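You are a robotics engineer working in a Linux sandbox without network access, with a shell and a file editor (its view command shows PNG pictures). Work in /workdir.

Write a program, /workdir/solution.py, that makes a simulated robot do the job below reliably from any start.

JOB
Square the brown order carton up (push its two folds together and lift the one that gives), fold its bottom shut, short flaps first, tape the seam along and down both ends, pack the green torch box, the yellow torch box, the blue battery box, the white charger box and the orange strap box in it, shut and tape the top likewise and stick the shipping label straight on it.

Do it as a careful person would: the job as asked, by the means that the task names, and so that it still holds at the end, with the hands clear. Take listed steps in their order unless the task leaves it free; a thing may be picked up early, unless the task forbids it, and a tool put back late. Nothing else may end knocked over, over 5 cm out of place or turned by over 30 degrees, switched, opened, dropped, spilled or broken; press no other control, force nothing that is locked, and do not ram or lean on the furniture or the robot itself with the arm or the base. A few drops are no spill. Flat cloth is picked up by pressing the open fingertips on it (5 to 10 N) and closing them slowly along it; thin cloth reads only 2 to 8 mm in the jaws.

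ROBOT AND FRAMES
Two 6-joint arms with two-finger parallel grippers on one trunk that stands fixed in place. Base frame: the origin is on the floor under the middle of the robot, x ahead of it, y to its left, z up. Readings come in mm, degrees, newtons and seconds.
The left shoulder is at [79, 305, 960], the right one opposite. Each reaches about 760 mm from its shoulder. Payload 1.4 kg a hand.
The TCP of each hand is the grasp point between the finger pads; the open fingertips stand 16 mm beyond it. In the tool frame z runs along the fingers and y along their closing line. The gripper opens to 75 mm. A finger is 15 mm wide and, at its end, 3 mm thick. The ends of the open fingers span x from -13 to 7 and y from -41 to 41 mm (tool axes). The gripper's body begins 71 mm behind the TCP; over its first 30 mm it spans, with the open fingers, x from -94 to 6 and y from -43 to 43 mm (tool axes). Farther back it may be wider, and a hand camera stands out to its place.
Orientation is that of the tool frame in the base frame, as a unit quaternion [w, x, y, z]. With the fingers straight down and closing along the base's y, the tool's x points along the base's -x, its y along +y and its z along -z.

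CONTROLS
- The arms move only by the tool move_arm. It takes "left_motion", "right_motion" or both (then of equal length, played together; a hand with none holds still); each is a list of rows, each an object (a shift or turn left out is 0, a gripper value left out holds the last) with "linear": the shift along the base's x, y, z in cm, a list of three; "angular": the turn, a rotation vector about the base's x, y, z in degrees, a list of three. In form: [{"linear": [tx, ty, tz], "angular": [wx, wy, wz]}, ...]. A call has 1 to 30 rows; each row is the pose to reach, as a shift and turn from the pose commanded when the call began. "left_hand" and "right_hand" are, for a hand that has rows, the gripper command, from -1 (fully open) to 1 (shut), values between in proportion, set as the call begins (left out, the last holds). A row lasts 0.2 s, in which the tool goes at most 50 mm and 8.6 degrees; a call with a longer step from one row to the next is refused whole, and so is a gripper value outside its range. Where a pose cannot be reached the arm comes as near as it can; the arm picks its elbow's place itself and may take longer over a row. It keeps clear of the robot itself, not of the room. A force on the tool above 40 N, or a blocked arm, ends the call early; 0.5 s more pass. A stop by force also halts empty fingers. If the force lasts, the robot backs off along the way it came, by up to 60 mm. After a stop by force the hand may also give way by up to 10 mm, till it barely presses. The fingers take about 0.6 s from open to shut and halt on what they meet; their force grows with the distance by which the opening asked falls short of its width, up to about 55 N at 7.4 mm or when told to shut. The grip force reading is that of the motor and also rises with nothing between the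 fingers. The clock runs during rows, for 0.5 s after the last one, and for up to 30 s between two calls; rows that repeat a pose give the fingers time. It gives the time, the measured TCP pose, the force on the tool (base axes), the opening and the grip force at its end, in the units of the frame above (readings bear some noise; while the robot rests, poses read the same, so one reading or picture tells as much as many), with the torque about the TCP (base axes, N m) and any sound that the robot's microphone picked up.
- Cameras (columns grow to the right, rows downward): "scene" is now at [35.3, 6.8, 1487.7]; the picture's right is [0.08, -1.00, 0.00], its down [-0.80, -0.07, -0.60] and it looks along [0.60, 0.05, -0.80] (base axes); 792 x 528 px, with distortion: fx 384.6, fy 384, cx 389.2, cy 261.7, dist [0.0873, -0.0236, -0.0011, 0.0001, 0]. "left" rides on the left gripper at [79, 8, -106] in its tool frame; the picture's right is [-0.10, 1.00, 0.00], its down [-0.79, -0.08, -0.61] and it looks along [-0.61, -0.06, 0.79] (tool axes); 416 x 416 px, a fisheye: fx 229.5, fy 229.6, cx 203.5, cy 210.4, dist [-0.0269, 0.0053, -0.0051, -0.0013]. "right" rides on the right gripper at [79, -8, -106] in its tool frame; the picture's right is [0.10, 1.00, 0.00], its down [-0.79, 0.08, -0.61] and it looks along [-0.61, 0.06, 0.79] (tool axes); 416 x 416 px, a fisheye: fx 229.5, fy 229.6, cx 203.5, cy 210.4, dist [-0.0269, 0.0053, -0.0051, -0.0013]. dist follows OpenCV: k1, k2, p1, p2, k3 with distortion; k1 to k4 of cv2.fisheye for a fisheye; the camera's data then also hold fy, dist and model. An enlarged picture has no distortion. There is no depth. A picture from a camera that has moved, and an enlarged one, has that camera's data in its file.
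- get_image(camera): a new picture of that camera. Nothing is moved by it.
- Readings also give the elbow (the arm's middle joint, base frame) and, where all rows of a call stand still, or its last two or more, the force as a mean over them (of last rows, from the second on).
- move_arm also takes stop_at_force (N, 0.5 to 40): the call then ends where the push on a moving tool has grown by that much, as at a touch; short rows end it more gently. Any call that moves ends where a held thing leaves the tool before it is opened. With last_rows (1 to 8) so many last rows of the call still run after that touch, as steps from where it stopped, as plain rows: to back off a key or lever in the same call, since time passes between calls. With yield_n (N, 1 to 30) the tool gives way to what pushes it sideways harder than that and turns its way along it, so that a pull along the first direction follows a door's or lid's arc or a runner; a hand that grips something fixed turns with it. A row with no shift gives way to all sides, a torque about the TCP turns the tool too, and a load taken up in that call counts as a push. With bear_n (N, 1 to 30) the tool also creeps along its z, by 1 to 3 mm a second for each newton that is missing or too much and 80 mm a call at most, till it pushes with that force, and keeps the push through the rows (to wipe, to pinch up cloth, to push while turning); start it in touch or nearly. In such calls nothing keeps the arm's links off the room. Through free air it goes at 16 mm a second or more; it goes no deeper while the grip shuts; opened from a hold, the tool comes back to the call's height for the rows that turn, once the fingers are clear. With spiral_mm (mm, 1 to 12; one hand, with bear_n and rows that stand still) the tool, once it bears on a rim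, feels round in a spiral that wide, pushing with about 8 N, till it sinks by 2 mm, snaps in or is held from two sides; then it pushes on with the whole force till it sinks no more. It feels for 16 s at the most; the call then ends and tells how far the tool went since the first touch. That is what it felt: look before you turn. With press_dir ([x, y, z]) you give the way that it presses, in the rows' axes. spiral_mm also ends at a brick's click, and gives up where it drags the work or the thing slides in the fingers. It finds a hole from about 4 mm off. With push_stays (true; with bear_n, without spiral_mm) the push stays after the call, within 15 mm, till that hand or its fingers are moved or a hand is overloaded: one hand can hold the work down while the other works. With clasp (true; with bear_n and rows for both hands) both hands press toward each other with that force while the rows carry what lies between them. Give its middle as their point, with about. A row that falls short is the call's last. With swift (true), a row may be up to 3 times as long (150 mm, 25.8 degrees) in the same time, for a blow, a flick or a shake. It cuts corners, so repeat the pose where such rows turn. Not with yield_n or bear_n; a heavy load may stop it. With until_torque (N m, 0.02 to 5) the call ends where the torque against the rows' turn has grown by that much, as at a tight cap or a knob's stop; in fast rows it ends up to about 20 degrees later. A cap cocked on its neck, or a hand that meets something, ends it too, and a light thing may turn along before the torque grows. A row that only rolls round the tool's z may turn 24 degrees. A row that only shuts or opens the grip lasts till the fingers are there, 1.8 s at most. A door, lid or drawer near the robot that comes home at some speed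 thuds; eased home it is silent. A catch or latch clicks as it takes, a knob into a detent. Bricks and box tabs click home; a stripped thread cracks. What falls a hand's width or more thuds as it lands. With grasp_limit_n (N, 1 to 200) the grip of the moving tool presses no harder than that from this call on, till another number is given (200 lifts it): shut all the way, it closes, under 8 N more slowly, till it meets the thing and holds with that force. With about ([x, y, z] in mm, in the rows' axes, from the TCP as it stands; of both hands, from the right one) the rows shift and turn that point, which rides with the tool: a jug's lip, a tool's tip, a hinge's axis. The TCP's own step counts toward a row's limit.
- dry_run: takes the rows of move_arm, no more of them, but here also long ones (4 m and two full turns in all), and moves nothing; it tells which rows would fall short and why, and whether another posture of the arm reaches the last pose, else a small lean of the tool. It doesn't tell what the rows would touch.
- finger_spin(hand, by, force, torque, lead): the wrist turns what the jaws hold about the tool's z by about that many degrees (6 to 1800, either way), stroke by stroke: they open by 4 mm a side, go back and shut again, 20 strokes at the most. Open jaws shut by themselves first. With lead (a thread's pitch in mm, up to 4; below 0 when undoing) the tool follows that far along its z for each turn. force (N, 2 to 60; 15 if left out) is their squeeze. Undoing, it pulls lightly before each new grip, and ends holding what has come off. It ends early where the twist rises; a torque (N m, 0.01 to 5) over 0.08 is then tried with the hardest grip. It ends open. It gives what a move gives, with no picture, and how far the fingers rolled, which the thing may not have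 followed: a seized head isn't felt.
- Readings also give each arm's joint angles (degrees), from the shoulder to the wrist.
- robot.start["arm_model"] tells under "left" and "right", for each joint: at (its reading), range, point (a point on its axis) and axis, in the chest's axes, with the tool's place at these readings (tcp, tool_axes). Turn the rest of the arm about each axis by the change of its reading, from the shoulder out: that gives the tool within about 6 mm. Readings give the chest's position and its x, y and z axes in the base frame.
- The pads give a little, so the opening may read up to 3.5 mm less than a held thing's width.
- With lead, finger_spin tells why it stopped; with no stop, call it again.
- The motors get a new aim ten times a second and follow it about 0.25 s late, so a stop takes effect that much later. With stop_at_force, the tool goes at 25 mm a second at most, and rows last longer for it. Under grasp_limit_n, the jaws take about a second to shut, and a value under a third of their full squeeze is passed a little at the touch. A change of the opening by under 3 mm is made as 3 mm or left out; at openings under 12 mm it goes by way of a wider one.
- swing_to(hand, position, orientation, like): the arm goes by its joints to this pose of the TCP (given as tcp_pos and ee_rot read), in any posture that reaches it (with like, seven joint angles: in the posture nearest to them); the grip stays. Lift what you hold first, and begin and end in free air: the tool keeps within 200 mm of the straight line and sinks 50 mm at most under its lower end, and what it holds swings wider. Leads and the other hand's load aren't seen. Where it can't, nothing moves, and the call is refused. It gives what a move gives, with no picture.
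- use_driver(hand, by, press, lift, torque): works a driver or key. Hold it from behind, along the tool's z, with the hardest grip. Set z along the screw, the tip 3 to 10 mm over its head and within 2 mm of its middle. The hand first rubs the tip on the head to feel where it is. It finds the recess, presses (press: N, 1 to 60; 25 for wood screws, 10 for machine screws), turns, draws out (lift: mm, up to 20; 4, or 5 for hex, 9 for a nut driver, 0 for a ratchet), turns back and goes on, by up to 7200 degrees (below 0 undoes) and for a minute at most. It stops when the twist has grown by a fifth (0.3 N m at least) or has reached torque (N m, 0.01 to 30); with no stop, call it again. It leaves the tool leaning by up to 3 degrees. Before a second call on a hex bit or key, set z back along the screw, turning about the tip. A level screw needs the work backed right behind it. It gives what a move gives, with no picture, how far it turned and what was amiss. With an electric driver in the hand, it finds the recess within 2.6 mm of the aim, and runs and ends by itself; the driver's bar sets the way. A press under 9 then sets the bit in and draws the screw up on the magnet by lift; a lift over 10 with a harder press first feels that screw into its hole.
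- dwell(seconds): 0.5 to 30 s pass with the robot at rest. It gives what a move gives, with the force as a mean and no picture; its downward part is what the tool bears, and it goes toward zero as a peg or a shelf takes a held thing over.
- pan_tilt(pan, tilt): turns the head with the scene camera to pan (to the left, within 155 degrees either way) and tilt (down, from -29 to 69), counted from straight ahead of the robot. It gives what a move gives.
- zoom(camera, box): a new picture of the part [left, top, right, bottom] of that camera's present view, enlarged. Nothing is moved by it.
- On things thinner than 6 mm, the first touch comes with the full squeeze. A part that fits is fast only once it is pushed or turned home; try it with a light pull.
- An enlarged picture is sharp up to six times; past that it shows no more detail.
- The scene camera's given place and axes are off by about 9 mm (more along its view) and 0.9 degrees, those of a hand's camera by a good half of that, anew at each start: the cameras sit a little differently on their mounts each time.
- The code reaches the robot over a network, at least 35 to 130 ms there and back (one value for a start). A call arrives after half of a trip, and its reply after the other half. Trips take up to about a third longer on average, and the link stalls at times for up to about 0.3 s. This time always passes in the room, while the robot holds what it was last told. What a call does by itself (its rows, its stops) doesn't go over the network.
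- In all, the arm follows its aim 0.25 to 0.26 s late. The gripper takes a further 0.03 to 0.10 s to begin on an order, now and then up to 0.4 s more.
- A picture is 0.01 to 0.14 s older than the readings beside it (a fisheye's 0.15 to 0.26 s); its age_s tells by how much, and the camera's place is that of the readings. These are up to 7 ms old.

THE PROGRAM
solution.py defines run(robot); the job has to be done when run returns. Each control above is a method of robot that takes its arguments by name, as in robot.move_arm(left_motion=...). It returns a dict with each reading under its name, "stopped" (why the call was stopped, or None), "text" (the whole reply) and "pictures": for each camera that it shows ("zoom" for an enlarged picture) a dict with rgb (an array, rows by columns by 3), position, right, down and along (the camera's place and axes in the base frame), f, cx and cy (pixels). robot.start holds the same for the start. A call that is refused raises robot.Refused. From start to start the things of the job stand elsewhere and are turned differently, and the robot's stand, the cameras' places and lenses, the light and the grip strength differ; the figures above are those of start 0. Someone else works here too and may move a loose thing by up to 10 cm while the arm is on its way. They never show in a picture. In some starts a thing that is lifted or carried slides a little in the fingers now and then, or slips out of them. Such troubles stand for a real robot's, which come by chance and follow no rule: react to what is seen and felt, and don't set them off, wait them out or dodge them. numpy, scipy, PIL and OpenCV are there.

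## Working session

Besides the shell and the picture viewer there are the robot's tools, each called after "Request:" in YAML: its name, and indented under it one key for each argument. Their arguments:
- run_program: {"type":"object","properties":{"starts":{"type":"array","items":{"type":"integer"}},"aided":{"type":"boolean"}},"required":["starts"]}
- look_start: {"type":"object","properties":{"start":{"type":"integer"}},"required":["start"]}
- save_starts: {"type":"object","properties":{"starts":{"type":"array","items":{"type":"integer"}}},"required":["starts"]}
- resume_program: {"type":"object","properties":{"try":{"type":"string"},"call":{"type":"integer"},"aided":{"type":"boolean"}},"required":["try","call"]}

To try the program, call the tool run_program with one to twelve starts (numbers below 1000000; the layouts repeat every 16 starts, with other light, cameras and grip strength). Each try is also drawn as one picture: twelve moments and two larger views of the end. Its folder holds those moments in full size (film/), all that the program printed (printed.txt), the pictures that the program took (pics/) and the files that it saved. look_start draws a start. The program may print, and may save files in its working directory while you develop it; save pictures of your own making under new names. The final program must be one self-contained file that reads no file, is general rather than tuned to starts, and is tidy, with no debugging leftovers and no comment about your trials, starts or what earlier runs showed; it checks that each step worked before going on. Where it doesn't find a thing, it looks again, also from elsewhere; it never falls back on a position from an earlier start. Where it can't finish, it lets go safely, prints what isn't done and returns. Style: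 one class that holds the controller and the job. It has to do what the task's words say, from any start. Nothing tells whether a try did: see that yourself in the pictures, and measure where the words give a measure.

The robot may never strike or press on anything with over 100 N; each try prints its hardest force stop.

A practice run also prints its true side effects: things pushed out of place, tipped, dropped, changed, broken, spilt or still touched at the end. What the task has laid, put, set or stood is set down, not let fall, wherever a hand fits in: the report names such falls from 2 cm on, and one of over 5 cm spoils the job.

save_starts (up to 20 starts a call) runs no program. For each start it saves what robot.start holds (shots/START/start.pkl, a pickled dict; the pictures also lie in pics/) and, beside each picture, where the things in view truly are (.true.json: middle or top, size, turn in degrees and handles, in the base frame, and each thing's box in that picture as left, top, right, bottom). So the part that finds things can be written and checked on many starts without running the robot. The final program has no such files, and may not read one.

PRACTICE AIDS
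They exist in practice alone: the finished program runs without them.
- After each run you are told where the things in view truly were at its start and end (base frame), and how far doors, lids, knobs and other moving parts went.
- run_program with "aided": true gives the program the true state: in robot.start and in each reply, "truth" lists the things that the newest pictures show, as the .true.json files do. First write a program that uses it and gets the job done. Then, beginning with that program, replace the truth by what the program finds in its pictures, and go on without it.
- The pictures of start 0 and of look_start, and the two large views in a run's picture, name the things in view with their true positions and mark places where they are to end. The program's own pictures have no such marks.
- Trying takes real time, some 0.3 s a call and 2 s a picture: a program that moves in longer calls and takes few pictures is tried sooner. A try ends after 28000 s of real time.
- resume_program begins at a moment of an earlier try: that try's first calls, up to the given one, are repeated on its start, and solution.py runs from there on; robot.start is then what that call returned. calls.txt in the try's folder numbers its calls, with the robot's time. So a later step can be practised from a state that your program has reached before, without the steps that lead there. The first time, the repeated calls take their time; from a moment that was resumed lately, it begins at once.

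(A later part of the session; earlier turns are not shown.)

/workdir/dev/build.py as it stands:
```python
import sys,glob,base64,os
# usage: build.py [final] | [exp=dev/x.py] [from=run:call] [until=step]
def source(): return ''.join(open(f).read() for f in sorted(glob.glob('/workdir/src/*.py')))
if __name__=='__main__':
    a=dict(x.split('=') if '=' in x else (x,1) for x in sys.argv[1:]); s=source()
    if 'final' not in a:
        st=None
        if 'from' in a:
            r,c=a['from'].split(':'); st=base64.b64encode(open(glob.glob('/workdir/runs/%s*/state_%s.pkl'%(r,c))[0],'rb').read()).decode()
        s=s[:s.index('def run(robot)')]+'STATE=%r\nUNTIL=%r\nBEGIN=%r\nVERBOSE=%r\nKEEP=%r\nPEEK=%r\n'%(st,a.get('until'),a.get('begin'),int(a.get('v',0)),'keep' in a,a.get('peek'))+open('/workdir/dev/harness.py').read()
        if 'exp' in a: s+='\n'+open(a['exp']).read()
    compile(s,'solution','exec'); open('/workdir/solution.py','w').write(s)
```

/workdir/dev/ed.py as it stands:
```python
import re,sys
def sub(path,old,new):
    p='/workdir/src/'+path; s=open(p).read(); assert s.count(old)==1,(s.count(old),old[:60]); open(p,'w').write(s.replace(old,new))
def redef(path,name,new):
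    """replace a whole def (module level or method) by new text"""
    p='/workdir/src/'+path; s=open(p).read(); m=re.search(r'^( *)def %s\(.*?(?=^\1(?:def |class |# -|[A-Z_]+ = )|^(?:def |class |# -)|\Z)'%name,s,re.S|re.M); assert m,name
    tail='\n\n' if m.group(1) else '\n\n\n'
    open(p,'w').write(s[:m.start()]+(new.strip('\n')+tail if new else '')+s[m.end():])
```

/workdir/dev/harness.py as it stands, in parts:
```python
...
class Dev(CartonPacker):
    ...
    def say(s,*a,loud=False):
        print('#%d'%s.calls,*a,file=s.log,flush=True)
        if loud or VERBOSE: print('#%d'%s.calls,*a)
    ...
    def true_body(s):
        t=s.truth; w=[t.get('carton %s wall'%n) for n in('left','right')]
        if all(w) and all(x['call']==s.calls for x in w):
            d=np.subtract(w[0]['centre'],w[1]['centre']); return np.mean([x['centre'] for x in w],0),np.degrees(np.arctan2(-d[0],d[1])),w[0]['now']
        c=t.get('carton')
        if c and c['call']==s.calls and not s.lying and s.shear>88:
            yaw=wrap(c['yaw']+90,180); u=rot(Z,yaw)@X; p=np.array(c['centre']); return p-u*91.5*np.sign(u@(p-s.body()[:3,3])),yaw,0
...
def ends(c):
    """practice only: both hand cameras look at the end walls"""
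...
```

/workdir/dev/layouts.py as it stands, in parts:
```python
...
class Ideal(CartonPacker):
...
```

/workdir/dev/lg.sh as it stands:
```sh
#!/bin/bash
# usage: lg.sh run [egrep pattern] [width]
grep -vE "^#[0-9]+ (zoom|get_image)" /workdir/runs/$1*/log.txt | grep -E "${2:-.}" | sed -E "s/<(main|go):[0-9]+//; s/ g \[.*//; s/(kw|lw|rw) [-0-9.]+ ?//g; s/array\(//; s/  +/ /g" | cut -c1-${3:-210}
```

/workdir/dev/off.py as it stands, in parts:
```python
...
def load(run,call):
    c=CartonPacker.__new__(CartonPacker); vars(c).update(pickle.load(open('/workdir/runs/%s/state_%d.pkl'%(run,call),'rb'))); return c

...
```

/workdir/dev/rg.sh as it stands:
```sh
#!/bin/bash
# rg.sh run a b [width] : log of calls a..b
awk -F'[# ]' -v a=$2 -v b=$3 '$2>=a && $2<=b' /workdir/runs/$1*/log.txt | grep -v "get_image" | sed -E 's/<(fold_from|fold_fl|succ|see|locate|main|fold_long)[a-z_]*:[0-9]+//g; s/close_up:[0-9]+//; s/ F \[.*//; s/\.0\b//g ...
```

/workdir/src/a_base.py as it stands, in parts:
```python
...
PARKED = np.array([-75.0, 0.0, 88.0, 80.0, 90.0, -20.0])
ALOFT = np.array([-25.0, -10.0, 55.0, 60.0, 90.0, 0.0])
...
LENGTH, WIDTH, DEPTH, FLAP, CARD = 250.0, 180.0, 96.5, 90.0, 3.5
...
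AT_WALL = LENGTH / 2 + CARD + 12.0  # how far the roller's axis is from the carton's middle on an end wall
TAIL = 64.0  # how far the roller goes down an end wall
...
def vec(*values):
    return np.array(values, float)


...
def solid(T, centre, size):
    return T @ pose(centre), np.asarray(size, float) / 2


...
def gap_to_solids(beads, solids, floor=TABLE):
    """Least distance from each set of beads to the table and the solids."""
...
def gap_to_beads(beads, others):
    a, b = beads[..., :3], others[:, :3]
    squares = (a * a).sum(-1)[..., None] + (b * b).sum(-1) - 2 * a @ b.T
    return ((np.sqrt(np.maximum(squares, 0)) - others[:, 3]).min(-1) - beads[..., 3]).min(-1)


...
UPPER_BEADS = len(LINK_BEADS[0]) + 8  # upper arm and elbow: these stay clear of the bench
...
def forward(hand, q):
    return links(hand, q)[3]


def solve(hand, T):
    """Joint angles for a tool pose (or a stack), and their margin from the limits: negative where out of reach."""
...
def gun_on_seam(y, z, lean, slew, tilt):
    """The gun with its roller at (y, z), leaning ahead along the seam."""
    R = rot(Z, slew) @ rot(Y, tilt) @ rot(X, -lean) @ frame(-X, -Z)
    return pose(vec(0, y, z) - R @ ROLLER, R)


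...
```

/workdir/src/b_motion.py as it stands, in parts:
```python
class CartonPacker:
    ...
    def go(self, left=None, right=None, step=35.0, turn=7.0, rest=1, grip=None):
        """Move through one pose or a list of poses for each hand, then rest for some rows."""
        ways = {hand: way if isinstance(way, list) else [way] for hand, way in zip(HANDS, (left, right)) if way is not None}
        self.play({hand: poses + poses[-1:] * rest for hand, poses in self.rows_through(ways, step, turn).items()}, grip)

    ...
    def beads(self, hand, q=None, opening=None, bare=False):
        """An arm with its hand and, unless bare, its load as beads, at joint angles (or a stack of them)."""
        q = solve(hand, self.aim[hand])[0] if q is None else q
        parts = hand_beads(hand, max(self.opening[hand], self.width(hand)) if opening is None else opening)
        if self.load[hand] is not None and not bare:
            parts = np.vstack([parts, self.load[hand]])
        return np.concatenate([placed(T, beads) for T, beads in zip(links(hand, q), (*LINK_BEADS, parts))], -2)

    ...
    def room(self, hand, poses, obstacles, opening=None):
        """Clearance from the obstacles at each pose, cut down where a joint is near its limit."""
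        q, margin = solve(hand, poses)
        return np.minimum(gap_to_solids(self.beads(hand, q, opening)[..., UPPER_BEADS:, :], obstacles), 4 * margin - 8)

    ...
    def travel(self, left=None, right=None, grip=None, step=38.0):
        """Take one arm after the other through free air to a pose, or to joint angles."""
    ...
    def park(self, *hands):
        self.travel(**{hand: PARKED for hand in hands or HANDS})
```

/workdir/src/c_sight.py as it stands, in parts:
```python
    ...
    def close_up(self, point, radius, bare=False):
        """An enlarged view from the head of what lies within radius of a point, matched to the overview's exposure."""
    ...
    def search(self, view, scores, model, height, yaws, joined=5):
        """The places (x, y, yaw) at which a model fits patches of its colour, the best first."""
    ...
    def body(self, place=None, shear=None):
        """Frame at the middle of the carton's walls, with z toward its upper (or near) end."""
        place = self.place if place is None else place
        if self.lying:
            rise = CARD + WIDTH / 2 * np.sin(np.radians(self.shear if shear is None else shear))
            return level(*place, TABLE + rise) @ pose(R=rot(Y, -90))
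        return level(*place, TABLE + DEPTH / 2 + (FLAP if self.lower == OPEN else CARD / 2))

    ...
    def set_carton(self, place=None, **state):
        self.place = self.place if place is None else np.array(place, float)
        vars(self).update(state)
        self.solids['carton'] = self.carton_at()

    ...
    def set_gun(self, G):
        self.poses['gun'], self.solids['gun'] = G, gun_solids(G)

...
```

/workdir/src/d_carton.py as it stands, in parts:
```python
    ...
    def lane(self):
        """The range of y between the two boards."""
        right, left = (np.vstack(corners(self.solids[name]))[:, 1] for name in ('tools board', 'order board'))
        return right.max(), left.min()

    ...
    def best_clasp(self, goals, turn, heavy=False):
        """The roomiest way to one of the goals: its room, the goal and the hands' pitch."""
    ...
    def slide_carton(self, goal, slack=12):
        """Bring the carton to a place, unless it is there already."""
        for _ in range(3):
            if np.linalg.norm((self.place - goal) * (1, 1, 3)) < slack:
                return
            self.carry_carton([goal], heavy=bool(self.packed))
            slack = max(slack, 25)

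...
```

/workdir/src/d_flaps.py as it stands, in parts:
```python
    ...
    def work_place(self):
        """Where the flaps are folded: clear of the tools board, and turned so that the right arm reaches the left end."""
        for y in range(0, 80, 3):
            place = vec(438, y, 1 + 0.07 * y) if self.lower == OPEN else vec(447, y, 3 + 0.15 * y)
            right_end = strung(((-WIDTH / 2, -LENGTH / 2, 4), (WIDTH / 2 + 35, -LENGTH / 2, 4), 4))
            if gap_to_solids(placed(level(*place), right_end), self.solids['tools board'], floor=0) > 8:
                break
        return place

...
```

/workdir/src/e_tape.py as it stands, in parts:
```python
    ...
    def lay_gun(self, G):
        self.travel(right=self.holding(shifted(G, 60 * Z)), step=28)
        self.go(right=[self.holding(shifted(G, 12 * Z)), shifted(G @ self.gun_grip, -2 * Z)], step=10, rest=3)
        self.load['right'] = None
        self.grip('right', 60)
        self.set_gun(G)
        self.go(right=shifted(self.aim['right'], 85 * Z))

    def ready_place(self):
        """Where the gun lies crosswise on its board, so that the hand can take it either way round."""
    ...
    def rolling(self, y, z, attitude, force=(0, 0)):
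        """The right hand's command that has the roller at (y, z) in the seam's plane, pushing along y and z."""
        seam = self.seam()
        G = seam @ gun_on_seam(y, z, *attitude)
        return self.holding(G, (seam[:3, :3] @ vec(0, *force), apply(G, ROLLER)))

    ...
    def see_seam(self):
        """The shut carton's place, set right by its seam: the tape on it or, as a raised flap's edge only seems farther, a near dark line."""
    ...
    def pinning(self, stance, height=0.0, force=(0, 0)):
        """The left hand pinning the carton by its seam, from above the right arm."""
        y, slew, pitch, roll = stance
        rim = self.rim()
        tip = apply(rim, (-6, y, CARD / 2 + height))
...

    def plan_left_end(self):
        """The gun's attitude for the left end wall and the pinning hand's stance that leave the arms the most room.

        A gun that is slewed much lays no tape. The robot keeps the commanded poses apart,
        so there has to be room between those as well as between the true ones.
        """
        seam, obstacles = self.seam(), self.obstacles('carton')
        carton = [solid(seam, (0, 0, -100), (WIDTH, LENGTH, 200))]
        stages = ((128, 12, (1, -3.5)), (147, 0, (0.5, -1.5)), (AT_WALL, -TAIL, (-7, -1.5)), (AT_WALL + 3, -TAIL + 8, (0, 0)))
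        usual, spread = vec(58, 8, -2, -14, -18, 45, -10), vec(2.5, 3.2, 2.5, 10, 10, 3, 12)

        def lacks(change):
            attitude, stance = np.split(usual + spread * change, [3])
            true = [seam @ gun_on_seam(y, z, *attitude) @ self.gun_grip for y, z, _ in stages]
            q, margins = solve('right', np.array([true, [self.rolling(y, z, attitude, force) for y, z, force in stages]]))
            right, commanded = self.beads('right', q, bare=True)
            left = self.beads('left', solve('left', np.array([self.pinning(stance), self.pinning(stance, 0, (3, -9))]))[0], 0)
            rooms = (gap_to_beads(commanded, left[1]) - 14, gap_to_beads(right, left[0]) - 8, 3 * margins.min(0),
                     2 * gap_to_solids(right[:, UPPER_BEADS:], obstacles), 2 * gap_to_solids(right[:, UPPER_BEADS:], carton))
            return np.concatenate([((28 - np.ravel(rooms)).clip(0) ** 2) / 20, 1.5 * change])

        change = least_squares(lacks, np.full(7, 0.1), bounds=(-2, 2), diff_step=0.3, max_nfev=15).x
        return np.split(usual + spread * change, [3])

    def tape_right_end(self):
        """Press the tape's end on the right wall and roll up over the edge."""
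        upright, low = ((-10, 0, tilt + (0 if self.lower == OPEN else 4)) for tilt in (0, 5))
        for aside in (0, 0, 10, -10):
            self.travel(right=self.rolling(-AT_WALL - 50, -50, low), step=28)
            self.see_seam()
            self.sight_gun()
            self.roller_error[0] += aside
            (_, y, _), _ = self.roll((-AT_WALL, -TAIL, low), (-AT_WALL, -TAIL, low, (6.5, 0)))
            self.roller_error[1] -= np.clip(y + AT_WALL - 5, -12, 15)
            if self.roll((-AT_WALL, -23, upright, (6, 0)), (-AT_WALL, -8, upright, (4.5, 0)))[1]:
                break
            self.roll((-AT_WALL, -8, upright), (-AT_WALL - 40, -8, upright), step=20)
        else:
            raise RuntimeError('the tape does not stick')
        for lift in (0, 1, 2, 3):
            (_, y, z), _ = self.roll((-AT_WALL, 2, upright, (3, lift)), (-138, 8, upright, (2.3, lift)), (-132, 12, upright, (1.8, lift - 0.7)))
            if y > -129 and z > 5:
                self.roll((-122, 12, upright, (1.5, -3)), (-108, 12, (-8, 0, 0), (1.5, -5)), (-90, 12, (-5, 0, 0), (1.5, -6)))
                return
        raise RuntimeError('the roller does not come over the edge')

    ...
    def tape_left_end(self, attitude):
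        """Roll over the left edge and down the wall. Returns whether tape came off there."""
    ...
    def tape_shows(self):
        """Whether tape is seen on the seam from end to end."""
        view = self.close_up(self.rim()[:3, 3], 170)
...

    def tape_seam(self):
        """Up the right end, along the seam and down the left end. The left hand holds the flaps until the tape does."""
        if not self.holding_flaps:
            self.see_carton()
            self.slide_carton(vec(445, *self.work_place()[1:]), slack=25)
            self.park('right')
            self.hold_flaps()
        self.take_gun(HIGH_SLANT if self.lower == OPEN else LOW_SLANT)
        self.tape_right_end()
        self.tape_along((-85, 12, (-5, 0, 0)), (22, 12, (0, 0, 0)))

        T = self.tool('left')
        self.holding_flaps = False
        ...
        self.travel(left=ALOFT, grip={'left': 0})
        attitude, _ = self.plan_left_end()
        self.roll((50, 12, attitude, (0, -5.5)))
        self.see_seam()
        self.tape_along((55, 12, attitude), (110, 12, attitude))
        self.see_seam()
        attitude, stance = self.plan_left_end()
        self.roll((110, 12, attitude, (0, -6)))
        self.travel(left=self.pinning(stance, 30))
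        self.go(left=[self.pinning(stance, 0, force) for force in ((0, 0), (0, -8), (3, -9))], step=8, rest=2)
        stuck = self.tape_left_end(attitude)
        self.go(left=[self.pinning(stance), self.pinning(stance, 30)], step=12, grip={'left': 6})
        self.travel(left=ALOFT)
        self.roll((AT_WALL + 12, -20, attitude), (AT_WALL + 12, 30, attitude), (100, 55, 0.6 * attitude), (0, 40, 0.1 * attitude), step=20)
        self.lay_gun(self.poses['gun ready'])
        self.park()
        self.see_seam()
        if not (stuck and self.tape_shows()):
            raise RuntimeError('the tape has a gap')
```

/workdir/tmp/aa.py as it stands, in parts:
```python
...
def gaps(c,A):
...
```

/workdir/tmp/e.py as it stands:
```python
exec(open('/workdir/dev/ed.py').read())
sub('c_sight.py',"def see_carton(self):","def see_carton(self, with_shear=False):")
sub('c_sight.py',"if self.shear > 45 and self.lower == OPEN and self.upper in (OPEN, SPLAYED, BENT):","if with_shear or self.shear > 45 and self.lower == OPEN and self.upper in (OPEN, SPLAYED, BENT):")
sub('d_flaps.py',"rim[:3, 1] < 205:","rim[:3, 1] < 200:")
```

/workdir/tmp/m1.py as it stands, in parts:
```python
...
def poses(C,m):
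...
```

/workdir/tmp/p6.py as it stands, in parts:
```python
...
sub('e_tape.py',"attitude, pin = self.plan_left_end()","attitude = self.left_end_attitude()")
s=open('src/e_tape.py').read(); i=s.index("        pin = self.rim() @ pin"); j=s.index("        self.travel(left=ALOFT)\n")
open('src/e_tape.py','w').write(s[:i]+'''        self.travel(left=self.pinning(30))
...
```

```bash
cd /workdir; cat > dev/e92.py <<'E'
def main(c):
    attitude,_=c.plan_left_end()
    c.say(attitude,loud=True)
    r=c.roll
    def roll(*a,**k):
        o=r(*a,**k); c.close_up(c.body()[:3,3],300); c.say(a[-1][:2],o,c.true_body(),loud=True); return o
    c.roll=roll
    c.roll((110,12,attitude,(0,-6)))
    c.say('stuck',c.tape_left_end(attitude),loud=True)
    c.roll((AT_WALL + 12, -20, attitude), (AT_WALL + 12, 30, attitude), (100, 55, 0.6 * attitude), (0, 40, 0.1 * attitude), step=20)
    c.lay_gun(c.poses['gun ready']); c.park(); c.see_seam(); c.say(c.tape_shows(),loud=True); ends(c)
E
python3 dev/build.py exp=dev/e92.py from=138_start50:486
```

```text
(no output)
```

Request:
resume_program:
  try: "138_start50"
  call: 486
  aided: true

```text
start 50: the program ran to its end; ended at 1008 s after 17 calls; force stops 0; side effects: od gun is still touched; picture: runs/144_start50/film.png
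truly, at the start (base frame, mm): green torch box middle [382.0, 493.0, 776.0], turned 100.0 degrees; brown order carton inside top [408.0, 226.0, 833.0], turned -80.0 degrees; yellow torch box middle [471.0, 509.0, 776.0], turned 100.0 degrees; blue battery box middle [559.0, 473.0, 759.0], turned 100.0 degrees; white charger box middle [540.0, 575.0, 765.0], turned 100.0 degrees; orange strap box middle [618.0, 536.0, 760.0], turned 100.0 degrees; shipping label middle [568.0, -322.0, 823.0], turned -95.0 degrees; brown order carton back bottom flap middle [388.0, 40.0, 752.0], turned to 0.0 degrees (shut 90.0, open 0.0); brown order carton back wall middle [480.0, 56.0, 752.0], turned to 178.0 degrees (shut 90.0, open 0.0); brown order carton front bottom flap middle [357.0, 217.0, 742.0], turned to 0.0 degrees (shut 90.0, open 0.0); brown order carton left bottom flap middle [354.0, 253.0, 749.0], turned to 0.0 degrees (shut 90.0, open 0.0); brown order carton left wall middle [443.0, 268.0, 749.0], turned to 2.0 degrees (shut 90.0, open 0.0); brown order carton back top flap middle [573.0, 72.0, 752.0], turned to 0.0 degrees (shut 90.0, open 0.0); red tape gun middle [515.0, -161.0, 777.0], turned -5.0 degrees; brown order carton front top flap middle [542.0, 250.0, 742.0], turned to 0.0 degrees (shut 90.0, open 0.0); order board middle [500.0, 515.0, 744.0], turned 100.0 degrees
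truly, at the end (base frame, mm): brown order carton middle [548.0, 54.0, 790.0], turned -80.0 degrees; green torch box middle [518.0, 50.0, 775.0], turned 100.0 degrees; brown order carton inside top [458.0, 38.0, 748.0], turned -80.0 degrees; yellow torch box middle [396.0, 30.0, 775.0], turned 100.0 degrees; blue battery box middle [463.0, -3.0, 758.0], turned 99.0 degrees; white charger box middle [448.0, 85.0, 764.0], turned 101.0 degrees; orange strap box middle [464.0, -6.0, 781.0], turned 101.0 degrees; shipping label middle [568.0, -322.0, 823.0], turned -95.0 degrees; brown order carton back top flap middle [411.0, 33.0, 838.0], turned to 89.7 degrees (shut 90.0, open 0.0); brown order carton left top flap middle [441.0, 119.0, 834.0], turned to 89.9 degrees (shut 90.0, open 0.0); red tape gun middle [392.0, 284.0, 959.0], turned -69.0 degrees; brown order carton front top flap middle [503.0, 46.0, 838.0], turned to 90.1 degrees (shut 90.0, open 0.0); brown order carton back wall middle [366.0, 25.0, 790.0], turned to 88.7 degrees (shut 90.0, open 0.0); brown order carton right top flap middle [473.0, -40.0, 834.0], turned to 89.9 degrees (shut 90.0, open 0.0); brown order carton left wall middle [434.0, 164.0, 790.0], turned to 91.3 degrees (shut 90.0, open 0.0); brown order carton back bottom flap middle [411.0, 33.0, 742.0], turned to 90.0 degrees (shut 90.0, open 0.0)
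truly, parts that move: brown order carton back bottom flap turns from 90 (shut) to 0 (open) degrees: 0 at the start, -13.8 to 90.3 on the way, 90 at the end; brown order carton back wall turns from 90 (shut) to 0 (open) degrees: 178 at the start, 45 to 178 on the way, 88.7 at the end; brown order carton front bottom flap turns from 90 (shut) to 0 (open) degrees: 0 at the start, -12.3 to 90.3 on the way, 90 at the end; brown order carton left bottom flap turns from 90 (shut) to 0 (open) degrees: 0 at the start, 0 to 104.7 on the way, 89.7 at the end; brown order carton left wall turns from 90 (shut) to 0 (open) degrees: 2 at the start, 2 to 135 on the way, 91.3 at the end; brown order carton back top flap turns from 90 (shut) to 0 (open) degrees: 0 at the start, -11.2 to 89.9 on the way, 89.7 at the end; brown order carton front top flap turns from 90 (shut) to 0 (open) degrees: 0 at the start, -14.2 to 90.3 on the way, 90.1 at the end; brown order carton left top flap turns from 90 (shut) to 0 (open) degrees: 0 at the start, 0 to 99 on the way, 89.9 at the end
#486 [53.  14.1  3. ]
#488 (110, 12) (array([  1. , 112. ,  12.4]), False) (array([455.9,  52.1, 790. ]), 10.0, 0)
#490 (141, -10) (array([  0.9, 141.6,  -9.1]), False) (array([455.9,  52.1, 790. ]), 10.0, 0)
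#492 (140.5, -16) (array([  0.2, 120.5, -11.6]), True) (array([457.9,  38.1, 790. ]), 10.0, 0)
#494 (140.5, -64.0) (array([ -1.3, 121.5, -63.8]), True) (array([457.9,  38.1, 790. ]), 10.0, 0)
#496 (143.5, -56.0) (array([  3.2, 146.1, -49.4]), False) (array([457.9,  38.1, 790. ]), 10.0, 0)
#496 stuck True
#497 ! roll:1569<_roll:2189 ['right hand out of reach, approached as far as the arm can: row 6 (row 6: the arm would meet the other arm; short by 4.0 mm and 1.0 degrees)', 'heard: snap']
#498 ! roll:1569<_roll:2189 ['right hand out of reach, approached as far as the arm can: row 1 (row 1: the arm would meet the other arm; short by 18.0 mm and 3.0 degrees)']
#499 ! roll:1569<_roll:2189 ['right hand out of reach, approached as far as the arm can: row 1 (row 1: the arm would meet the other arm; short by 18.0 mm and 3.0 degrees)']
#501 FAILED RuntimeError('an arm cannot go where it should') play:687<play:2119<go:736<roll:1569<_roll:2189<roll:2214
#501 END step 14 t=1005 cpu=2
```

```bash
cd /workdir; cat > tmp/ab.py <<'E'
exec(open('tmp/aa.py').read().split("if __name__")[0])
for run,n in (('144_start50',496),('138_start56',462),('138_start50',177)):
    c=load(run,n); att=vec(53,14,3) if '50' in run else vec(58,8,0); print(run,c.aim['left'][:3,3],solve('left',c.aim['left'])[0])
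    for st in ((AT_WALL + 12, -20, att), (AT_WALL + 12, 30, att), (100, 55, 0.6 * att), (0, 40, 0.1 * att)):
        R=c.rolling(*st); out=[]
        for L in (forward('left',ALOFT),forward('left',PARKED)):
            g=gaps(c,{'left':L,'right':R}); k=min(g,key=g.get); out.append('%s-%s %.0f'%(*k,g[k]))
        print('  ',st[:2],out,round(float(solve('right',R)[1])),solve('right',R)[0].round())
E
python3 tmp/ab.py; bash dev/rg.sh 144_start50 494 502 250
```

```text
144_start50 [ 355.18  437.64 1330.96] [-25. -10.  55.  60.  90.  -0.]
   (152.5, -20) ['up-fore 58', 'up-fore 72'] 1 [ 76.  82.  20. -21. 135. -57.]
   (152.5, 30) ['up-fore 64', 'up-body 73'] 0 [ 76.  79.  15. -13. 135. -57.]
   (100, 55) ['up-body 144', 'fore-wrist 139'] 42 [ 70.  44.  70. -37. 136. -39.]
   (0, 40) ['fore-wrist 281', 'fore-wrist 293'] 28 [ 56.  16. 116. -60. 132. -13.]
138_start56 [ 355.18  437.64 1330.96] [-25. -10.  55.  60.  90.   0.]
   (152.5, -20) ['up-fore 77', 'up-fore 92'] 3 [ 74.  80.  27. -31. 145. -68.]
   (152.5, 30) ['up-fore 82', 'up-fore 93'] 1 [ 74.  78.  21. -22. 145. -68.]
   (100, 55) ['up-body 163', 'fore-wrist 162'] 33 [ 68.  39.  78. -44. 145. -47.]
   (0, 40) ['fore-wrist 311', 'fore-body 327'] 29 [ 53.   6. 125. -59. 137. -15.]
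138_start50 [365.55  80.2  881.7 ] [ 41.95  10.98 118.76  22.14 111.12  27.79]
   (152.5, -20) ['up-fore 66', 'up-body 71'] 1 [ 76.  74.  21. -19. 136. -61.]
   (152.5, 30) ['up-fore 71', 'fore-wrist 66'] -7 [ 76.  75.  14.  -6. 137. -59.]
   (100, 55) ['cam-body 119', 'fore-body 123'] 33 [ 71.  39.  63. -35. 139. -46.]
   (0, 40) ['fore-body 253', 'fore-body 268'] 29 [ 60.   8. 112. -59. 140. -23.]
#494 zoom <roll:2214 548 54 790 -80 90 kbf 90 ktf 89.7 ftf 90.1 ltf 89.9 lw 91.3 rtf 89.9
#494 140.5 -64 -1.3 121.5 -63.8 True array457.9 38.1 790. 10 0
#495 roll:1569<_roll:2189 r p 370.9 337. 932.8 lag -0.9 1.5 34. 
#495 ROLL 143.5 -56 -> 3.2 146.1 -49.4 
#496 zoom <roll:2214 548 54 790 -80 90 kbf 90 ktf 89.7 ftf 90.1 ltf 89.9 lw 91.3 rtf 89.9
#496 143.5 -56 3.2 146.1 -49.4 False array457.9 38.1 790. 10 0
#496 stuck True
#497 ! roll:1569<_roll:2189 right hand out of reach approached as far as the arm can: row 6 row 6: the arm would meet the other arm; short by 4 mm and 1 degrees heard: snap
#498 ! roll:1569<_roll:2189 right hand out of reach approached as far as the arm can: row 1 row 1: the arm would meet the other arm; short by 18 mm and 3 degrees
#499 ! roll:1569<_roll:2189 right hand out of reach approached as far as the arm can: row 1 row 1: the arm would meet the other arm; short by 18 mm and 3 degrees
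#501 FAILED RuntimeErroran arm cannot go where it should play:687<play:2119<go:736<roll:1569<_roll:2189<roll:2214
#501 END step 14 t=1005 cpu=2
```

```bash
cd /workdir; cat > tmp/ab.py <<'E'
exec(open('tmp/aa.py').read().split("if __name__")[0])
for n in (496,497,498,499,500):
    c=load('144_start50',n); print(n,c.reading['left_joint angles'],c.reading['right_joint angles'],c.reading['right_tcp_pos'],c.aim['right'][:3,3],solve('right',c.aim['right']))
    g=gaps(c,c.aim); print([(k,round(v)) for k,v in sorted(g.items(),key=lambda kv:kv[1])[:3]])
E
python3 tmp/ab.py; tail -8 runs/144_start50/calls.txt | cut -c1-700
```

```text
496 [39.2, 15.9, 0.0, 122.8, -6.1, 111.0, 13.6] [75.6, 80.8, 0.0, 35.6, -30.5, 135.0, -54.6] [370.9, 337.0, 932.8] [370.01 338.52 965.88] (array([ 75.76,  79.17,  34.86, -32.71, 134.84, -56.88]), np.float64(6.103689521645054))
[(('up', 'fore'), 61), (('up', 'body'), 61), (('up', 'wrist'), 65)]
497 [39.2, 15.9, 0.0, 122.8, -6.1, 111.0, 13.6] [75.6, 72.4, 0.0, 33.3, -19.1, 135.3, -52.6] [369.8, 334.2, 1014.7] [ 372.23  325.5  1060.83] (array([ 75.31,  67.9 ,  36.13, -23.76, 135.34, -54.48]), np.float64(6.860895869885388))
[(('up', 'fore'), 76), (('up', 'body'), 80), (('up', 'wrist'), 83)]
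498 [39.2, 15.9, 0.0, 122.8, -6.1, 111.0, 13.6] [75.6, 71.9, 0.0, 33.7, -19.1, 135.3, -52.6] [369.8, 333.6, 1017.0] [ 377.83  310.91 1069.57] (array([ 74.49,  62.4 ,  45.15, -28.14, 135.49, -52.04]), np.float64(13.46176105041676))
[(('up', 'fore'), 88), (('up', 'body'), 89), (('up', 'wrist'), 92)]
499 [39.2, 15.9, 0.0, 122.8, -6.1, 111.0, 13.6] [75.6, 71.9, 0.0, 33.7, -19.1, 135.3, -52.6] [369.8, 333.6, 1017.0] [ 369.8  333.6 1017. ] (array([ 75.64,  72.12,  33.39, -19.06, 135.36, -52.69]), np.float64(5.283623396342))
[(('up', 'fore'), 27), (('up', 'wrist'), 32), (('fore', 'fore'), 33)]
500 [39.1, 15.9, 0.0, 122.8, -6.1, 111.0, 13.7] [75.6, 71.9, 0.0, 33.8, -19.1, 135.3, -52.6] [369.8, 333.5, 1016.6] [ 369.8  333.6 1017. ] (array([ 75.64,  72.12,  33.39, -19.06, 135.36, -52.69]), np.float64(5.283623396342))
[(('up', 'fore'), 27), (('up', 'wrist'), 32), (('fore', 'fore'), 33)]
496 1000.4 s zoom
497 1002.2 s move_arm
498 1003.0 s move_arm
499 1003.8 s move_arm
500 1004.6 s swing_to
501 1005.4 s swing_to
502 1005.5 s get_image
503 1008.3 s pan_tilt
```

View /workdir/runs/144_start50/film.png

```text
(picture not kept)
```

```bash
cd /workdir; cat > /tmp/p.py <<'E'
exec(open('dev/ed.py').read())
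redef('src/e_tape.py','plan_left_end','''    def plan_left_end(self):
        """The gun's attitude for the left end wall, and the stance of the hand that pins an empty carton, that leave the most room.

        A gun that is slewed much lays no tape. The robot keeps the commanded poses apart,
        so there has to be room between those as well as between the true ones.
        """
        seam, obstacles = self.seam(), self.obstacles('carton')
        carton = [solid(seam, (0, 0, -100), (WIDTH, LENGTH, 200))]
        stages = ((110, 12, (0, -6)), (128, 12, (1, -3.5)), (147, 0, (0.5, -1.5)),
                  (AT_WALL, -16, (-7, 0)), (AT_WALL, -TAIL, (-7, -1.5)), (AT_WALL + 3, -TAIL + 8, (0, 0)))
        usual, spread = vec(58, 8, -2, -14, -18, 45, -10), vec(2.5, 3.2, 2.5, 10, 10, 3, 12)

        def lacks(change):
            attitude, stance = np.split(usual + spread * change, [3])
            true = [seam @ gun_on_seam(y, z, *attitude) @ self.gun_grip for y, z, _ in stages]
            q, margins = solve('right', np.array([true, [self.rolling(y, z, attitude, force) for y, z, force in stages]]))
            right, commanded = self.beads('right', q, bare=True)
            rooms = [3 * margins.min(0), 2 * gap_to_solids(right[:, UPPER_BEADS:], obstacles), 2 * gap_to_solids(right[:, UPPER_BEADS:], carton)]
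            if not self.packed:
                left = self.beads('left', solve('left', np.array([self.pinning(stance), self.pinning(stance, 0, (3, -9))]))[0], 0)
                rooms += [gap_to_beads(commanded, left[1]) - 14, gap_to_beads(right, left[0]) - 8]
            return np.concatenate([((28 - np.ravel(rooms)).clip(0) ** 2) / 25, 1.5 * change])

        change = least_squares(lacks, np.full(7, 0.1), bounds=(-2, 2), diff_step=0.3, max_nfev=15).x
        return np.split(usual + spread * change, [3])
''')
sub('src/e_tape.py','''        self.travel(left=self.pinning(stance, 30))
        self.go(left=[self.pinning(stance, 0, force) for force in ((0, 0), (0, -8), (3, -9))], step=8, rest=2)
        stuck = self.tape_left_end(attitude)
        self.go(left=[self.pinning(stance), self.pinning(stance, 30)], step=12, grip={'left': 6})
        self.travel(left=ALOFT)
''','''        if not self.packed:
            self.travel(left=self.pinning(stance, 30))
            self.go(left=[self.pinning(stance, 0, force) for force in ((0, 0), (0, -8), (3, -9))], step=8, rest=2)
        stuck = self.tape_left_end(attitude)
        if not self.packed:
            self.go(left=[self.pinning(stance), self.pinning(stance, 30)], step=12, grip={'left': 6})
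            self.travel(left=ALOFT)
''')
E
python3 /tmp/p.py; bash dev/rg.sh 138_start50 508 530 250; python3 dev/picn.py 2 600 138_start50:526,483
```

```text
#508 travel:829<reach_for:1118 l p 440.3 120.5 912. lag 0.6 0.6 -2.6
#509 zoom 546 68 790 -80 90 kbf 90 ktf 89.7 ftf 90.1 lbf 89.7 ltf 89.8 lw 91.3 rtf 89.8
#509 see_carton 457.6 54.8 9.5 90 err 1.7 2.7 0. -0.5 0
#510 hold_flaps:1676<tape_seam:1690 l p 440. 120.4 853.8 lag -44.2 25.8 -51.1
#511 zoom 546 68 790 -80 90 kbf 90 ktf 89.7 fbf 90 ftf 90.1 lbf 89.7 ltf 89.8 lw 91.3
#511 see_gun gun 429.4 -300. 777. err 1.4 -1. 0. 0.1
#512 travel:829<take_gun:1477 r p 406.4 -251.1 857.7 lag -0.3 0.6 -1.7
#513 zoom 546 68 790 -80 90 kbf 90 ktf 89.7 ftf 90.1 lbf 89.7 ltf 89.8 lw 91.3
#513 see_gun gun 430.1 -300.5 777. err 2.1 -1.5 0. -0
#514 descend:740<take_gun:1481 r p 406.9 -250.7 812. lag -0.8 0.2 -1. 
#515 descend:743<take_gun:1481 r p 406.1 -250.6 791.5 lag -0.9 0.4 -1.5
#516 descend:743<take_gun:1481 r p 406.5 -250.3 772. lag -1.3 0.1 -2. 
#517 grip:736<take_gun:1482 r p 404.3 -251.5 770.9 lag 1. 1.4 -0.9
#518 take_gun:1487<tape_seam:1691 r p 404.6 -251.3 839.1 lag 9.8 -5.7 12.2
#519 travel:829<tape_right_end:1629 r p 534.7 -189.1 976.7 lag 6.6 -0.4 41.3
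#520 zoom 546 68 790 -80 90 kbf 90 ktf 89.8 ftf 90.1 lbf 89.7 ltf 89.9 lw 91.3
#520 see_carton 457.6 54.6 9.5 90 err 1.7 2.5 0. -0.5 0
#521 zoom <sight_gun:1567 546 68 790 -80 90 kbf 90 ktf 89.8 ftf 90.1 lbf 89.7 ltf 89.9 lw 91.3
#521 ROLL sight 1.2 -7.8 -8.9 centre err -3.8 -6.7 1.4 149 138 81 82
#522 ! roll:1550<_roll:2170 heard: rip
#522 roll:1550<_roll:2170 r p 523.2 -128.7 971.7 lag -3.8 37.2 57.4
#522 ROLL -140.5 -64 6.5 0 -> 2.4 -130. -56.8 rip
#523 ! roll:1550<_roll:2170 heard: rip snap rip
#523 roll:1550<_roll:2170 r p 507. -128.6 1022.7 lag -4.6 25.7 61.7
#523 ROLL -140.5 -8 4.5 0 -> -1.1 -135.4 -8.8 rip snap rip
#524 ! roll:1550<_roll:2170 heard: rip
#524 roll:1550<_roll:2170 r p 507. -120.6 1048.7 lag -1.4 9.5 40.8
#524 ROLL -132 12 1.8 -0.7 -> 3.7 -127.7 16.8 rip
#525 ! roll:1550<_roll:2170 heard: rip
#525 roll:1550<_roll:2170 r p 478.5 -82.7 992.1 lag 2. 22.6 45.2
#525 ROLL -90 12 1.5 -6 -> -41. -133.4 -47.3 rip
#526 zoom <sight_gun:1567 545 68 790 -80 90 kbf 90 ktf 89.8 ftf 90.1 lbf 89.7 ltf 89.9 lw 91.3
#526 Trouble the tape gun is not where the hand should hold it sight_gun:1574<_sight:2173<tape_along:1650<tape_seam:1693
#527 ! back_off:838<let_go:2030 heard: snap
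#527 back_off:838<let_go:2030 r p 470.9 -155.1 959.5 lag 7.8 2.5 34.3
#528 travel:829<lay_gun:1495 r p 398.8 -250.7 832. lag 9.5 -5.8 8.9
#529 lay_gun:1496<let_go:2036 r p 398.9 -249.8 772.6 lag -0.4 -1.3 -3.7
#530 grip:736<lay_gun:1498 r p 400.5 -249.6 772.3 lag -2.1 -1.5 -3.4Traceback (most recent call last):
  File "/tmp/p.py", line 2, in <module>
    redef('src/e_tape.py','plan_left_end','''    def plan_left_end(self):
    ~~~~~^^^^^^^^^^^^^^^^^^^^^^^^^^^^^^^^^^^^^^^^^^^^^^^^^^^^^^^^^^^^^^^^
            """The gun's attitude for the left end wall, and the stance of the hand that pins an empty carton, that leave the most room.
            ^^^^^^^^^^^^^^^^^^^^^^^^^^^^^^^^^^^^^^^^^^^^^^^^^^^^^^^^^^^^^^^^^^^^^^^^^^^^^^^^^^^^^^^^^^^^^^^^^^^^^^^^^^^^^^^^^^^^^^^^^^^^
    ...<22 lines>...
            return np.split(usual + spread * change, [3])
            ^^^^^^^^^^^^^^^^^^^^^^^^^^^^^^^^^^^^^^^^^^^^^
    ''')
    ^^^^
  File "<string>", line 6, in redef
FileNotFoundError: [Errno 2] No such file or directory: '/workdir/src/src/e_tape.py'
```

```bash
cd /workdir; sed -i "s#'src/e_tape.py'#'e_tape.py'#g" /tmp/p.py; python3 /tmp/p.py; cat dev/ed.py; for f in runs/13[678]_*/log.txt; do python3 - "$f" <<'E'
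import re,sys
L=open(sys.argv[1]).read().split('\n'); o=[]
for i,l in enumerate(L):
    if 'ROLL sight' in l and 'centre err' in l: ce=re.findall(r"centre err', array\(\[(.*?)\]",l); ce=ce and ' '.join(ce[0].replace(',',' ').split())
    if re.search(r'ROLL \(-140.5, -64.0\) \(6.5',l) : w=re.search(r'-> \[(.*?)\]',l).group(1).split()[1]
    m=re.search(r'ROLL \((-132|-90), 12\) \(.*?\) -> \[(.*?)\]',l)
    if m:
        v=m.group(2).split()
        o.append(('[e %s w %s] '%(ce,w) if m.group(1)=='-132' else '=> ')+' '.join(v[1:] if m.group(1)=='-132' else v)+(' |' if m.group(1)=='-90' else ''))
print(sys.argv[1][5:-8],' '.join(o))
E
done | cut -c1-260
```

```text
import re,sys
def sub(path,old,new):
    p='/workdir/src/'+path; s=open(p).read(); assert s.count(old)==1,(s.count(old),old[:60]); open(p,'w').write(s.replace(old,new))
def redef(path,name,new):
    """replace a whole def (module level or method) by new text"""
    p='/workdir/src/'+path; s=open(p).read(); m=re.search(r'^( *)def %s\(.*?(?=^\1(?:def |class |# -|[A-Z_]+ = )|^(?:def |class |# -)|\Z)'%name,s,re.S|re.M); assert m,name
    tail='\n\n' if m.group(1) else '\n\n\n'
    open(p,'w').write(s[:m.start()]+(new.strip('\n')+tail if new else '')+s[m.end():])
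136_start16 [e -6.7 -8.1 -3. w -131.9] -118.4 15.1 => -2.6 -86.3 11.1 |
136_start18 [e -6.4 -7.3 5.3 w -131.3] -126.2 19.9 => -0.2 -79.7 16.8 |
136_start24 [e -5.1 5.2 1.6 w -135.7] -119.7 12.9 => -2.4 -83.2 6.9 | [e -3.4 5.6 1.1 w -134.3] -120.3 10.3 => -2.7 -83.7 7.2 |
136_start31 [e -12.1 -5.4 -2.2 w -138.7] -129.6 14.4 [e -12.1 -5.4 -2.2 w -138.7] -115.4 26.9 => -2.9 -87.3 6.9 |
137_start18 
137_start24 [e 10.1 5.5 -0.5 w -134.6] -119.6 11.5 => -5.9 -85. 4.5 | [e 10.8 5.5 -2.2 w -138.1] -119.2 14.8 => -8.1 -87.7 2.8 |
137_start26 [e 8.1 -10.7 -12.5 w -137.1] -117.8 11.8 => -6.4 -86. 2.5 | [e 3.8 -13.3 -10.1 w -135.6] -118.5 13. => -5.8 -87.1 5.6 | [e 3.2 -13.3 -10.2 w -133.8] -118.1 13.1 => -6.6 -87.4 5.7 | [e 3.8 -14.3 -9.2 w -135.3] -116.3 15.5 => -7.7 -86.5 5.8 | [e 4.7 
137_start31 
138_start48 [e -6.1 -8.2 -1. w -133.4] -120. 15.9 => -2.4 -83.8 12. | [e -6.2 -7.9 -0.2 w -132.3] -120.2 18.3 => -1.1 -82.2 13.6 |
138_start49 
138_start50 [e -1.6 -7.8 0.2 w -131.5] -118.8 16.9 => -1.4 -83.7 12.6 | [e -3.2 -7.2 1.8 w -130.6] -130.1 16. [e -3.2 -7.2 1.8 w -130.6] -112.5 24.7 => -1.2 -81.7 16.1 | [e -2.8 -6.7 2.4 w -130.4] -130.2 15.8 [e -2.8 -6.7 2.4 w -130.4] -113.2 22. => -1.8 -80.7
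138_start51 
138_start52 [e 7.5 6.3 0.5 w -137.9] -120.2 13. => -5.4 -84.8 5. | [e 4.5 7.2 -2.9 w -139.5] -117.8 13.5 => -9. -86.1 2.5 |
138_start53 [e 1.4 -8.6 -12.3 w -139.6] -130.7 6.5 [e 1.4 -8.6 -12.3 w -139.6] -131. 16. [e 1.4 -8.6 -12.3 w -139.6] -110.5 38.1 => 4.9 -79.6 26.2 | [e 3.2 -9.1 -11.4 w -139.3] -129.3 4.2 [e 3.2 -9.1 -11.4 w -139.3] -131.2 14.4 [e 3.2 -9.1 -11.4 w -139.3] -114
138_start55 [e 9.4 0.5 -7.8 w -140.2] -119.6 12.4 => -9.1 -86.3 0.4 | [e 12.6 -1.8 -9.5 w -140.4] -118.6 12.8 => -11.4 -87.6 -1.2 |
138_start56 [e 11.7 4.8 -2.7 w -138.5] -120.8 10.8 => -5.1 -87.7 2.8 | [e 13.2 6.6 -4.6 w -137.6] -119.3 12.7 => -8.9 -86.2 1.5 |
138_start58 [e 8.7 -12.5 -10.2 w -137.5] -118.2 12.6 => -4.7 -83.5 8.3 | [e 5. -13.8 -11.6 w -134.3] -117.5 14. => -7.5 -87.4 4.1 |
138_start59 [e 16.7 0. -10.7 w -142.6] -120.5 12.7 => -8.2 -88.7 -1.9 | [e 17.1 0.4 -13.6 w -139.4] -119. 13.7 => -13.2 -92.1 -4.8 |
138_start62 [e 9.6 -7.5 -11.2 w -141.2] -118.6 12.7 => -8.1 -88.5 -0.8 | [e 8.5 -8.9 -15. w -141.8] -116.4 11.8 => -12.3 -87.9 -2.9 |
138_start63 
```

```bash
cd /workdir; python3 - <<'E'
exec(open('dev/ed.py').read())
sub('e_tape.py','if y > -129 and z > 5:','if y > -124 and z > 5:')
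sub('d_flaps.py','''"""Where the flaps are folded: clear of the tools board, and turned so that the right arm reaches the left end."""''','''"""Where the flaps are folded: clear of the table's edge and the tools board, and turned so that the right arm reaches the left end."""''')
sub('e_tape.py',"self.slide_carton(vec(445, *self.work_place()[1:]), slack=25)","self.slide_carton(self.work_place() + 20 * X, slack=25)")
E
bash dev/lg.sh 138_start51 'STEP|Trouble' 150 | head; bash dev/rg.sh 138_start51 76 92 200
```

```text
#0 STEP 0 find the things t=0
#35 STEP 1 lay the tape gun ready t=17
#49 STEP 2 square the carton up t=61
#72 STEP 3 stand it bottom up t=123
#83 STEP 4 fold the bottom shut t=146
#127 Trouble ('the short flaps do not go down') fold_short_flaps:1410<fold_from_open:1416<fold_flaps:1453
#132 STEP 4 fold the bottom shut t=229
#156 Trouble ('the carton is not to be seen') locate:936<see_carton:972<carry_carton:1249<slide_carton:1256<fold_flaps:1449
#161 STEP 4 fold the bottom shut t=271
#181 Trouble ('the carton is not to be seen') locate:936<see_carton:972<fold_flaps:1448
#76 carry_carton:1240<turn_carton:1266 l p 406.9 139. 836.1 lag -0.6 -25.9 15.3
#76 carry_carton:1240<turn_carton:1266 r p 432.5 -195.7 835.4 lag -10. 23.2 4.8
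#78 carry_carton:1241<turn_carton:1266 l p 383. 164.9 885. lag 2.5 -18. -2.9
#78 carry_carton:1241<turn_carton:1266 r p 388.7 -168.3 875.3 lag -3.7 21.5 7. 
#79 carry_carton:1242<turn_carton:1266 l p 383.8 165.2 878.4 lag 1.1 -5.1 -3. 
#79 carry_carton:1242<turn_carton:1266 r p 386.5 -170.3 872. lag -1.8 10.4 3.6
#80 carry_carton:1243<turn_carton:1266 l p 383.5 197.8 881.6 lag 1.7 0.6 3.8
#80 carry_carton:1243<turn_carton:1266 r p 384.6 -196.5 882.8 lag 0.5 -1.9 2.6
#81 zoom 286 5 874 -81 88 kbf -0 lbf -0 ltf 1.5 lw 75.8 rbf -0 rtf -0 
#82 zoom <guesses:915 286 5 874 -81 88 kbf -0 lbf -0 ltf 1.5 lw 75.8 rbf -0 rtf -0 
#83 zoom 286 5 874 -81 88 kbf -0 lbf -0 ltf 1.5 lw 75.8 rbf -0 rtf -0 
#83 see_carton 378. -6.2 10.2 74.5 err 0.5 -2.7 1.8 1.8 75.8
#83 STEP 4 fold the bottom shut t=146
#84 zoom 286 5 874 -81 88 kbf -0 lbf -0 ltf 1.5 lw 75.8 rbf -0 rtf -0 
#84 see_carton 378.6 -6.3 9.9 74.7 err 1.1 -2.8 1.8 1.5 75.8
#85 travel:829<reach_for:1118 l p 347.1 190. 891.7 lag -0.6 -0.5 -0.2
#86 travel:829<reach_for:1118 r p 412.9 -203.5 891.7 lag 2. 2.1 -0.1
#87 zoom 286 5 874 -81 88 fbf 0 lbf -0 ltf 1.5 lw 75.8 rbf -0 rtf -0 
#87 see_carton 378.5 -6.1 10. 74.7 err 1. -2.6 1.8 1.6 75.8
#88 carry_carton:1240<slide_carton:1256 l p 354.3 160.8 881.3 lag 5.1 -24.1 13.9
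#88 carry_carton:1240<slide_carton:1256 r p 411.1 -174. 880. lag -10.7 25.3 5.4
#89 carry_carton:1241<slide_carton:1256 l p 414.9 167.7 882.4 lag -5. -23.5 4. 
#89 carry_carton:1241<slide_carton:1256 r p 419.3 -169.6 881.2 lag -5. 25.5 4.5
#90 carry_carton:1242<slide_carton:1256 l p 415.9 168.3 879.3 lag -3.9 -9.5 -1.2
#90 carry_carton:1242<slide_carton:1256 r p 420.2 -171.3 877.9 lag -3. 12.8 -0.1
#91 carry_carton:1243<slide_carton:1256 l p 410.8 199.6 884.5 lag -0. -1.2 2. 
#91 carry_carton:1243<slide_carton:1256 r p 415.9 -197.8 884.2 lag 1.8 -0.5 2.3
#92 zoom 324 -8 875 -91 89 fbf 0 lbf -0 ltf 0.7 lw 94.1 rbf 0.1 rtf 1.4 
#92 see_carton 417. -4.6 -0.2 94.3 err 1.5 -1.6 1.2 0.5 94.1
```

```bash
cd /workdir; python3 dev/build.py; cat > tmp/tu.py <<'E'
exec(open('dev/layouts.py').read())
def one(s):
    c=Ideal(s); c.set_gun(c.ready_place()); right,left=c.lane(); c.set_carton((410,max(right+145,left-330),0),shear=90.)
    mid=(right+left)/2; wp=None; c.lying=False; wp=c.work_place(); c.lying=True
    o=[]
    for x in (385,400,420,438):
        r,g,p=c.best_clasp([(x,y,0) for y in {np.clip(0,right+150,left-150),mid}],True); o.append('%d: %.0f y%.0f p%d'%(x,r,g[1],p))
    r,g,p=c.best_clasp([tuple(wp)],True)
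    return 'S%d card %.0f '%(s,c.solids['card'][0][0][0,3])+' | '.join(o)+' || wp %s %.0f p%d'%(wp.round(),r,p)
from multiprocessing import Pool
for o in Pool(2).imap(one,range(16)): print(o)
E
python3 tmp/tu.py
```

```text
S0 card 890 385: 25 y0 p20 | 400: 15 y0 p20 | 420: -4 y0 p20 | 438: -27 y0 p15 || wp [438.   0.   1.] -27 p15
S1 card 780 385: 18 y3 p20 | 400: 14 y3 p20 | 420: -5 y3 p20 | 438: -26 y89 p15 || wp [438.   0.   1.] -26 p15
S2 card 832 385: 11 y53 p20 | 400: -1 y53 p20 | 420: -19 y53 p20 | 438: -24 y53 p15 || wp [438.  48.   4.] -31 p15
S3 card 841 385: 25 y0 p20 | 400: 15 y0 p20 | 420: -4 y0 p20 | 438: -27 y0 p15 || wp [438.   0.   1.] -27 p15
S4 card 817 385: 25 y0 p20 | 400: 15 y0 p20 | 420: -4 y0 p20 | 438: -6 y0 p15 || wp [438.   0.   1.] -6 p15
S5 card 805 385: 25 y0 p20 | 400: 15 y0 p20 | 420: -4 y0 p20 | 438: -26 y0 p15 || wp [438.   0.   1.] -26 p15
S6 card 780 385: 17 y0 p20 | 400: 15 y0 p20 | 420: -4 y0 p20 | 438: -8 y0 p15 || wp [438.   0.   1.] -8 p15
S7 card 772 385: 25 y0 p20 | 400: 15 y0 p20 | 420: -4 y0 p20 | 438: -27 y0 p15 || wp [438.   0.   1.] -27 p15
S8 card 676 385: 2 y0 p25 | 400: -9 y0 p20 | 420: -9 y0 p20 | 438: -20 y0 p15 || wp [438.   0.   1.] -20 p15
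S9 card 742 385: 17 y0 p20 | 400: 15 y0 p20 | 420: -4 y0 p20 | 438: -24 y0 p15 || wp [438.   0.   1.] -24 p15
S10 card 906 385: 16 y35 p20 | 400: 5 y35 p20 | 420: -13 y35 p20 | 438: -24 y35 p15 || wp [438.  24.   3.] -24 p15
S11 card 827 385: 25 y0 p20 | 400: 15 y0 p20 | 420: -4 y0 p20 | 438: -27 y0 p15 || wp [438.   0.   1.] -27 p15
S12 card 766 385: 19 y0 p20 | 400: 15 y0 p20 | 420: -4 y0 p20 | 438: -20 y0 p15 || wp [438.   0.   1.] -20 p15
S13 card 847 385: 25 y0 p20 | 400: 15 y0 p20 | 420: -4 y0 p20 | 438: -27 y0 p15 || wp [438.   0.   1.] -27 p15
S14 card 763 385: 17 y0 p20 | 400: 15 y0 p20 | 420: -4 y0 p20 | 438: -15 y0 p15 || wp [438.   0.   1.] -15 p15
S15 card 671 385: 7 y0 p20 | 400: 7 y0 p20 | 420: -4 y0 p20 | 438: -27 y0 p15 || wp [438.   0.   1.] -27 p15
```

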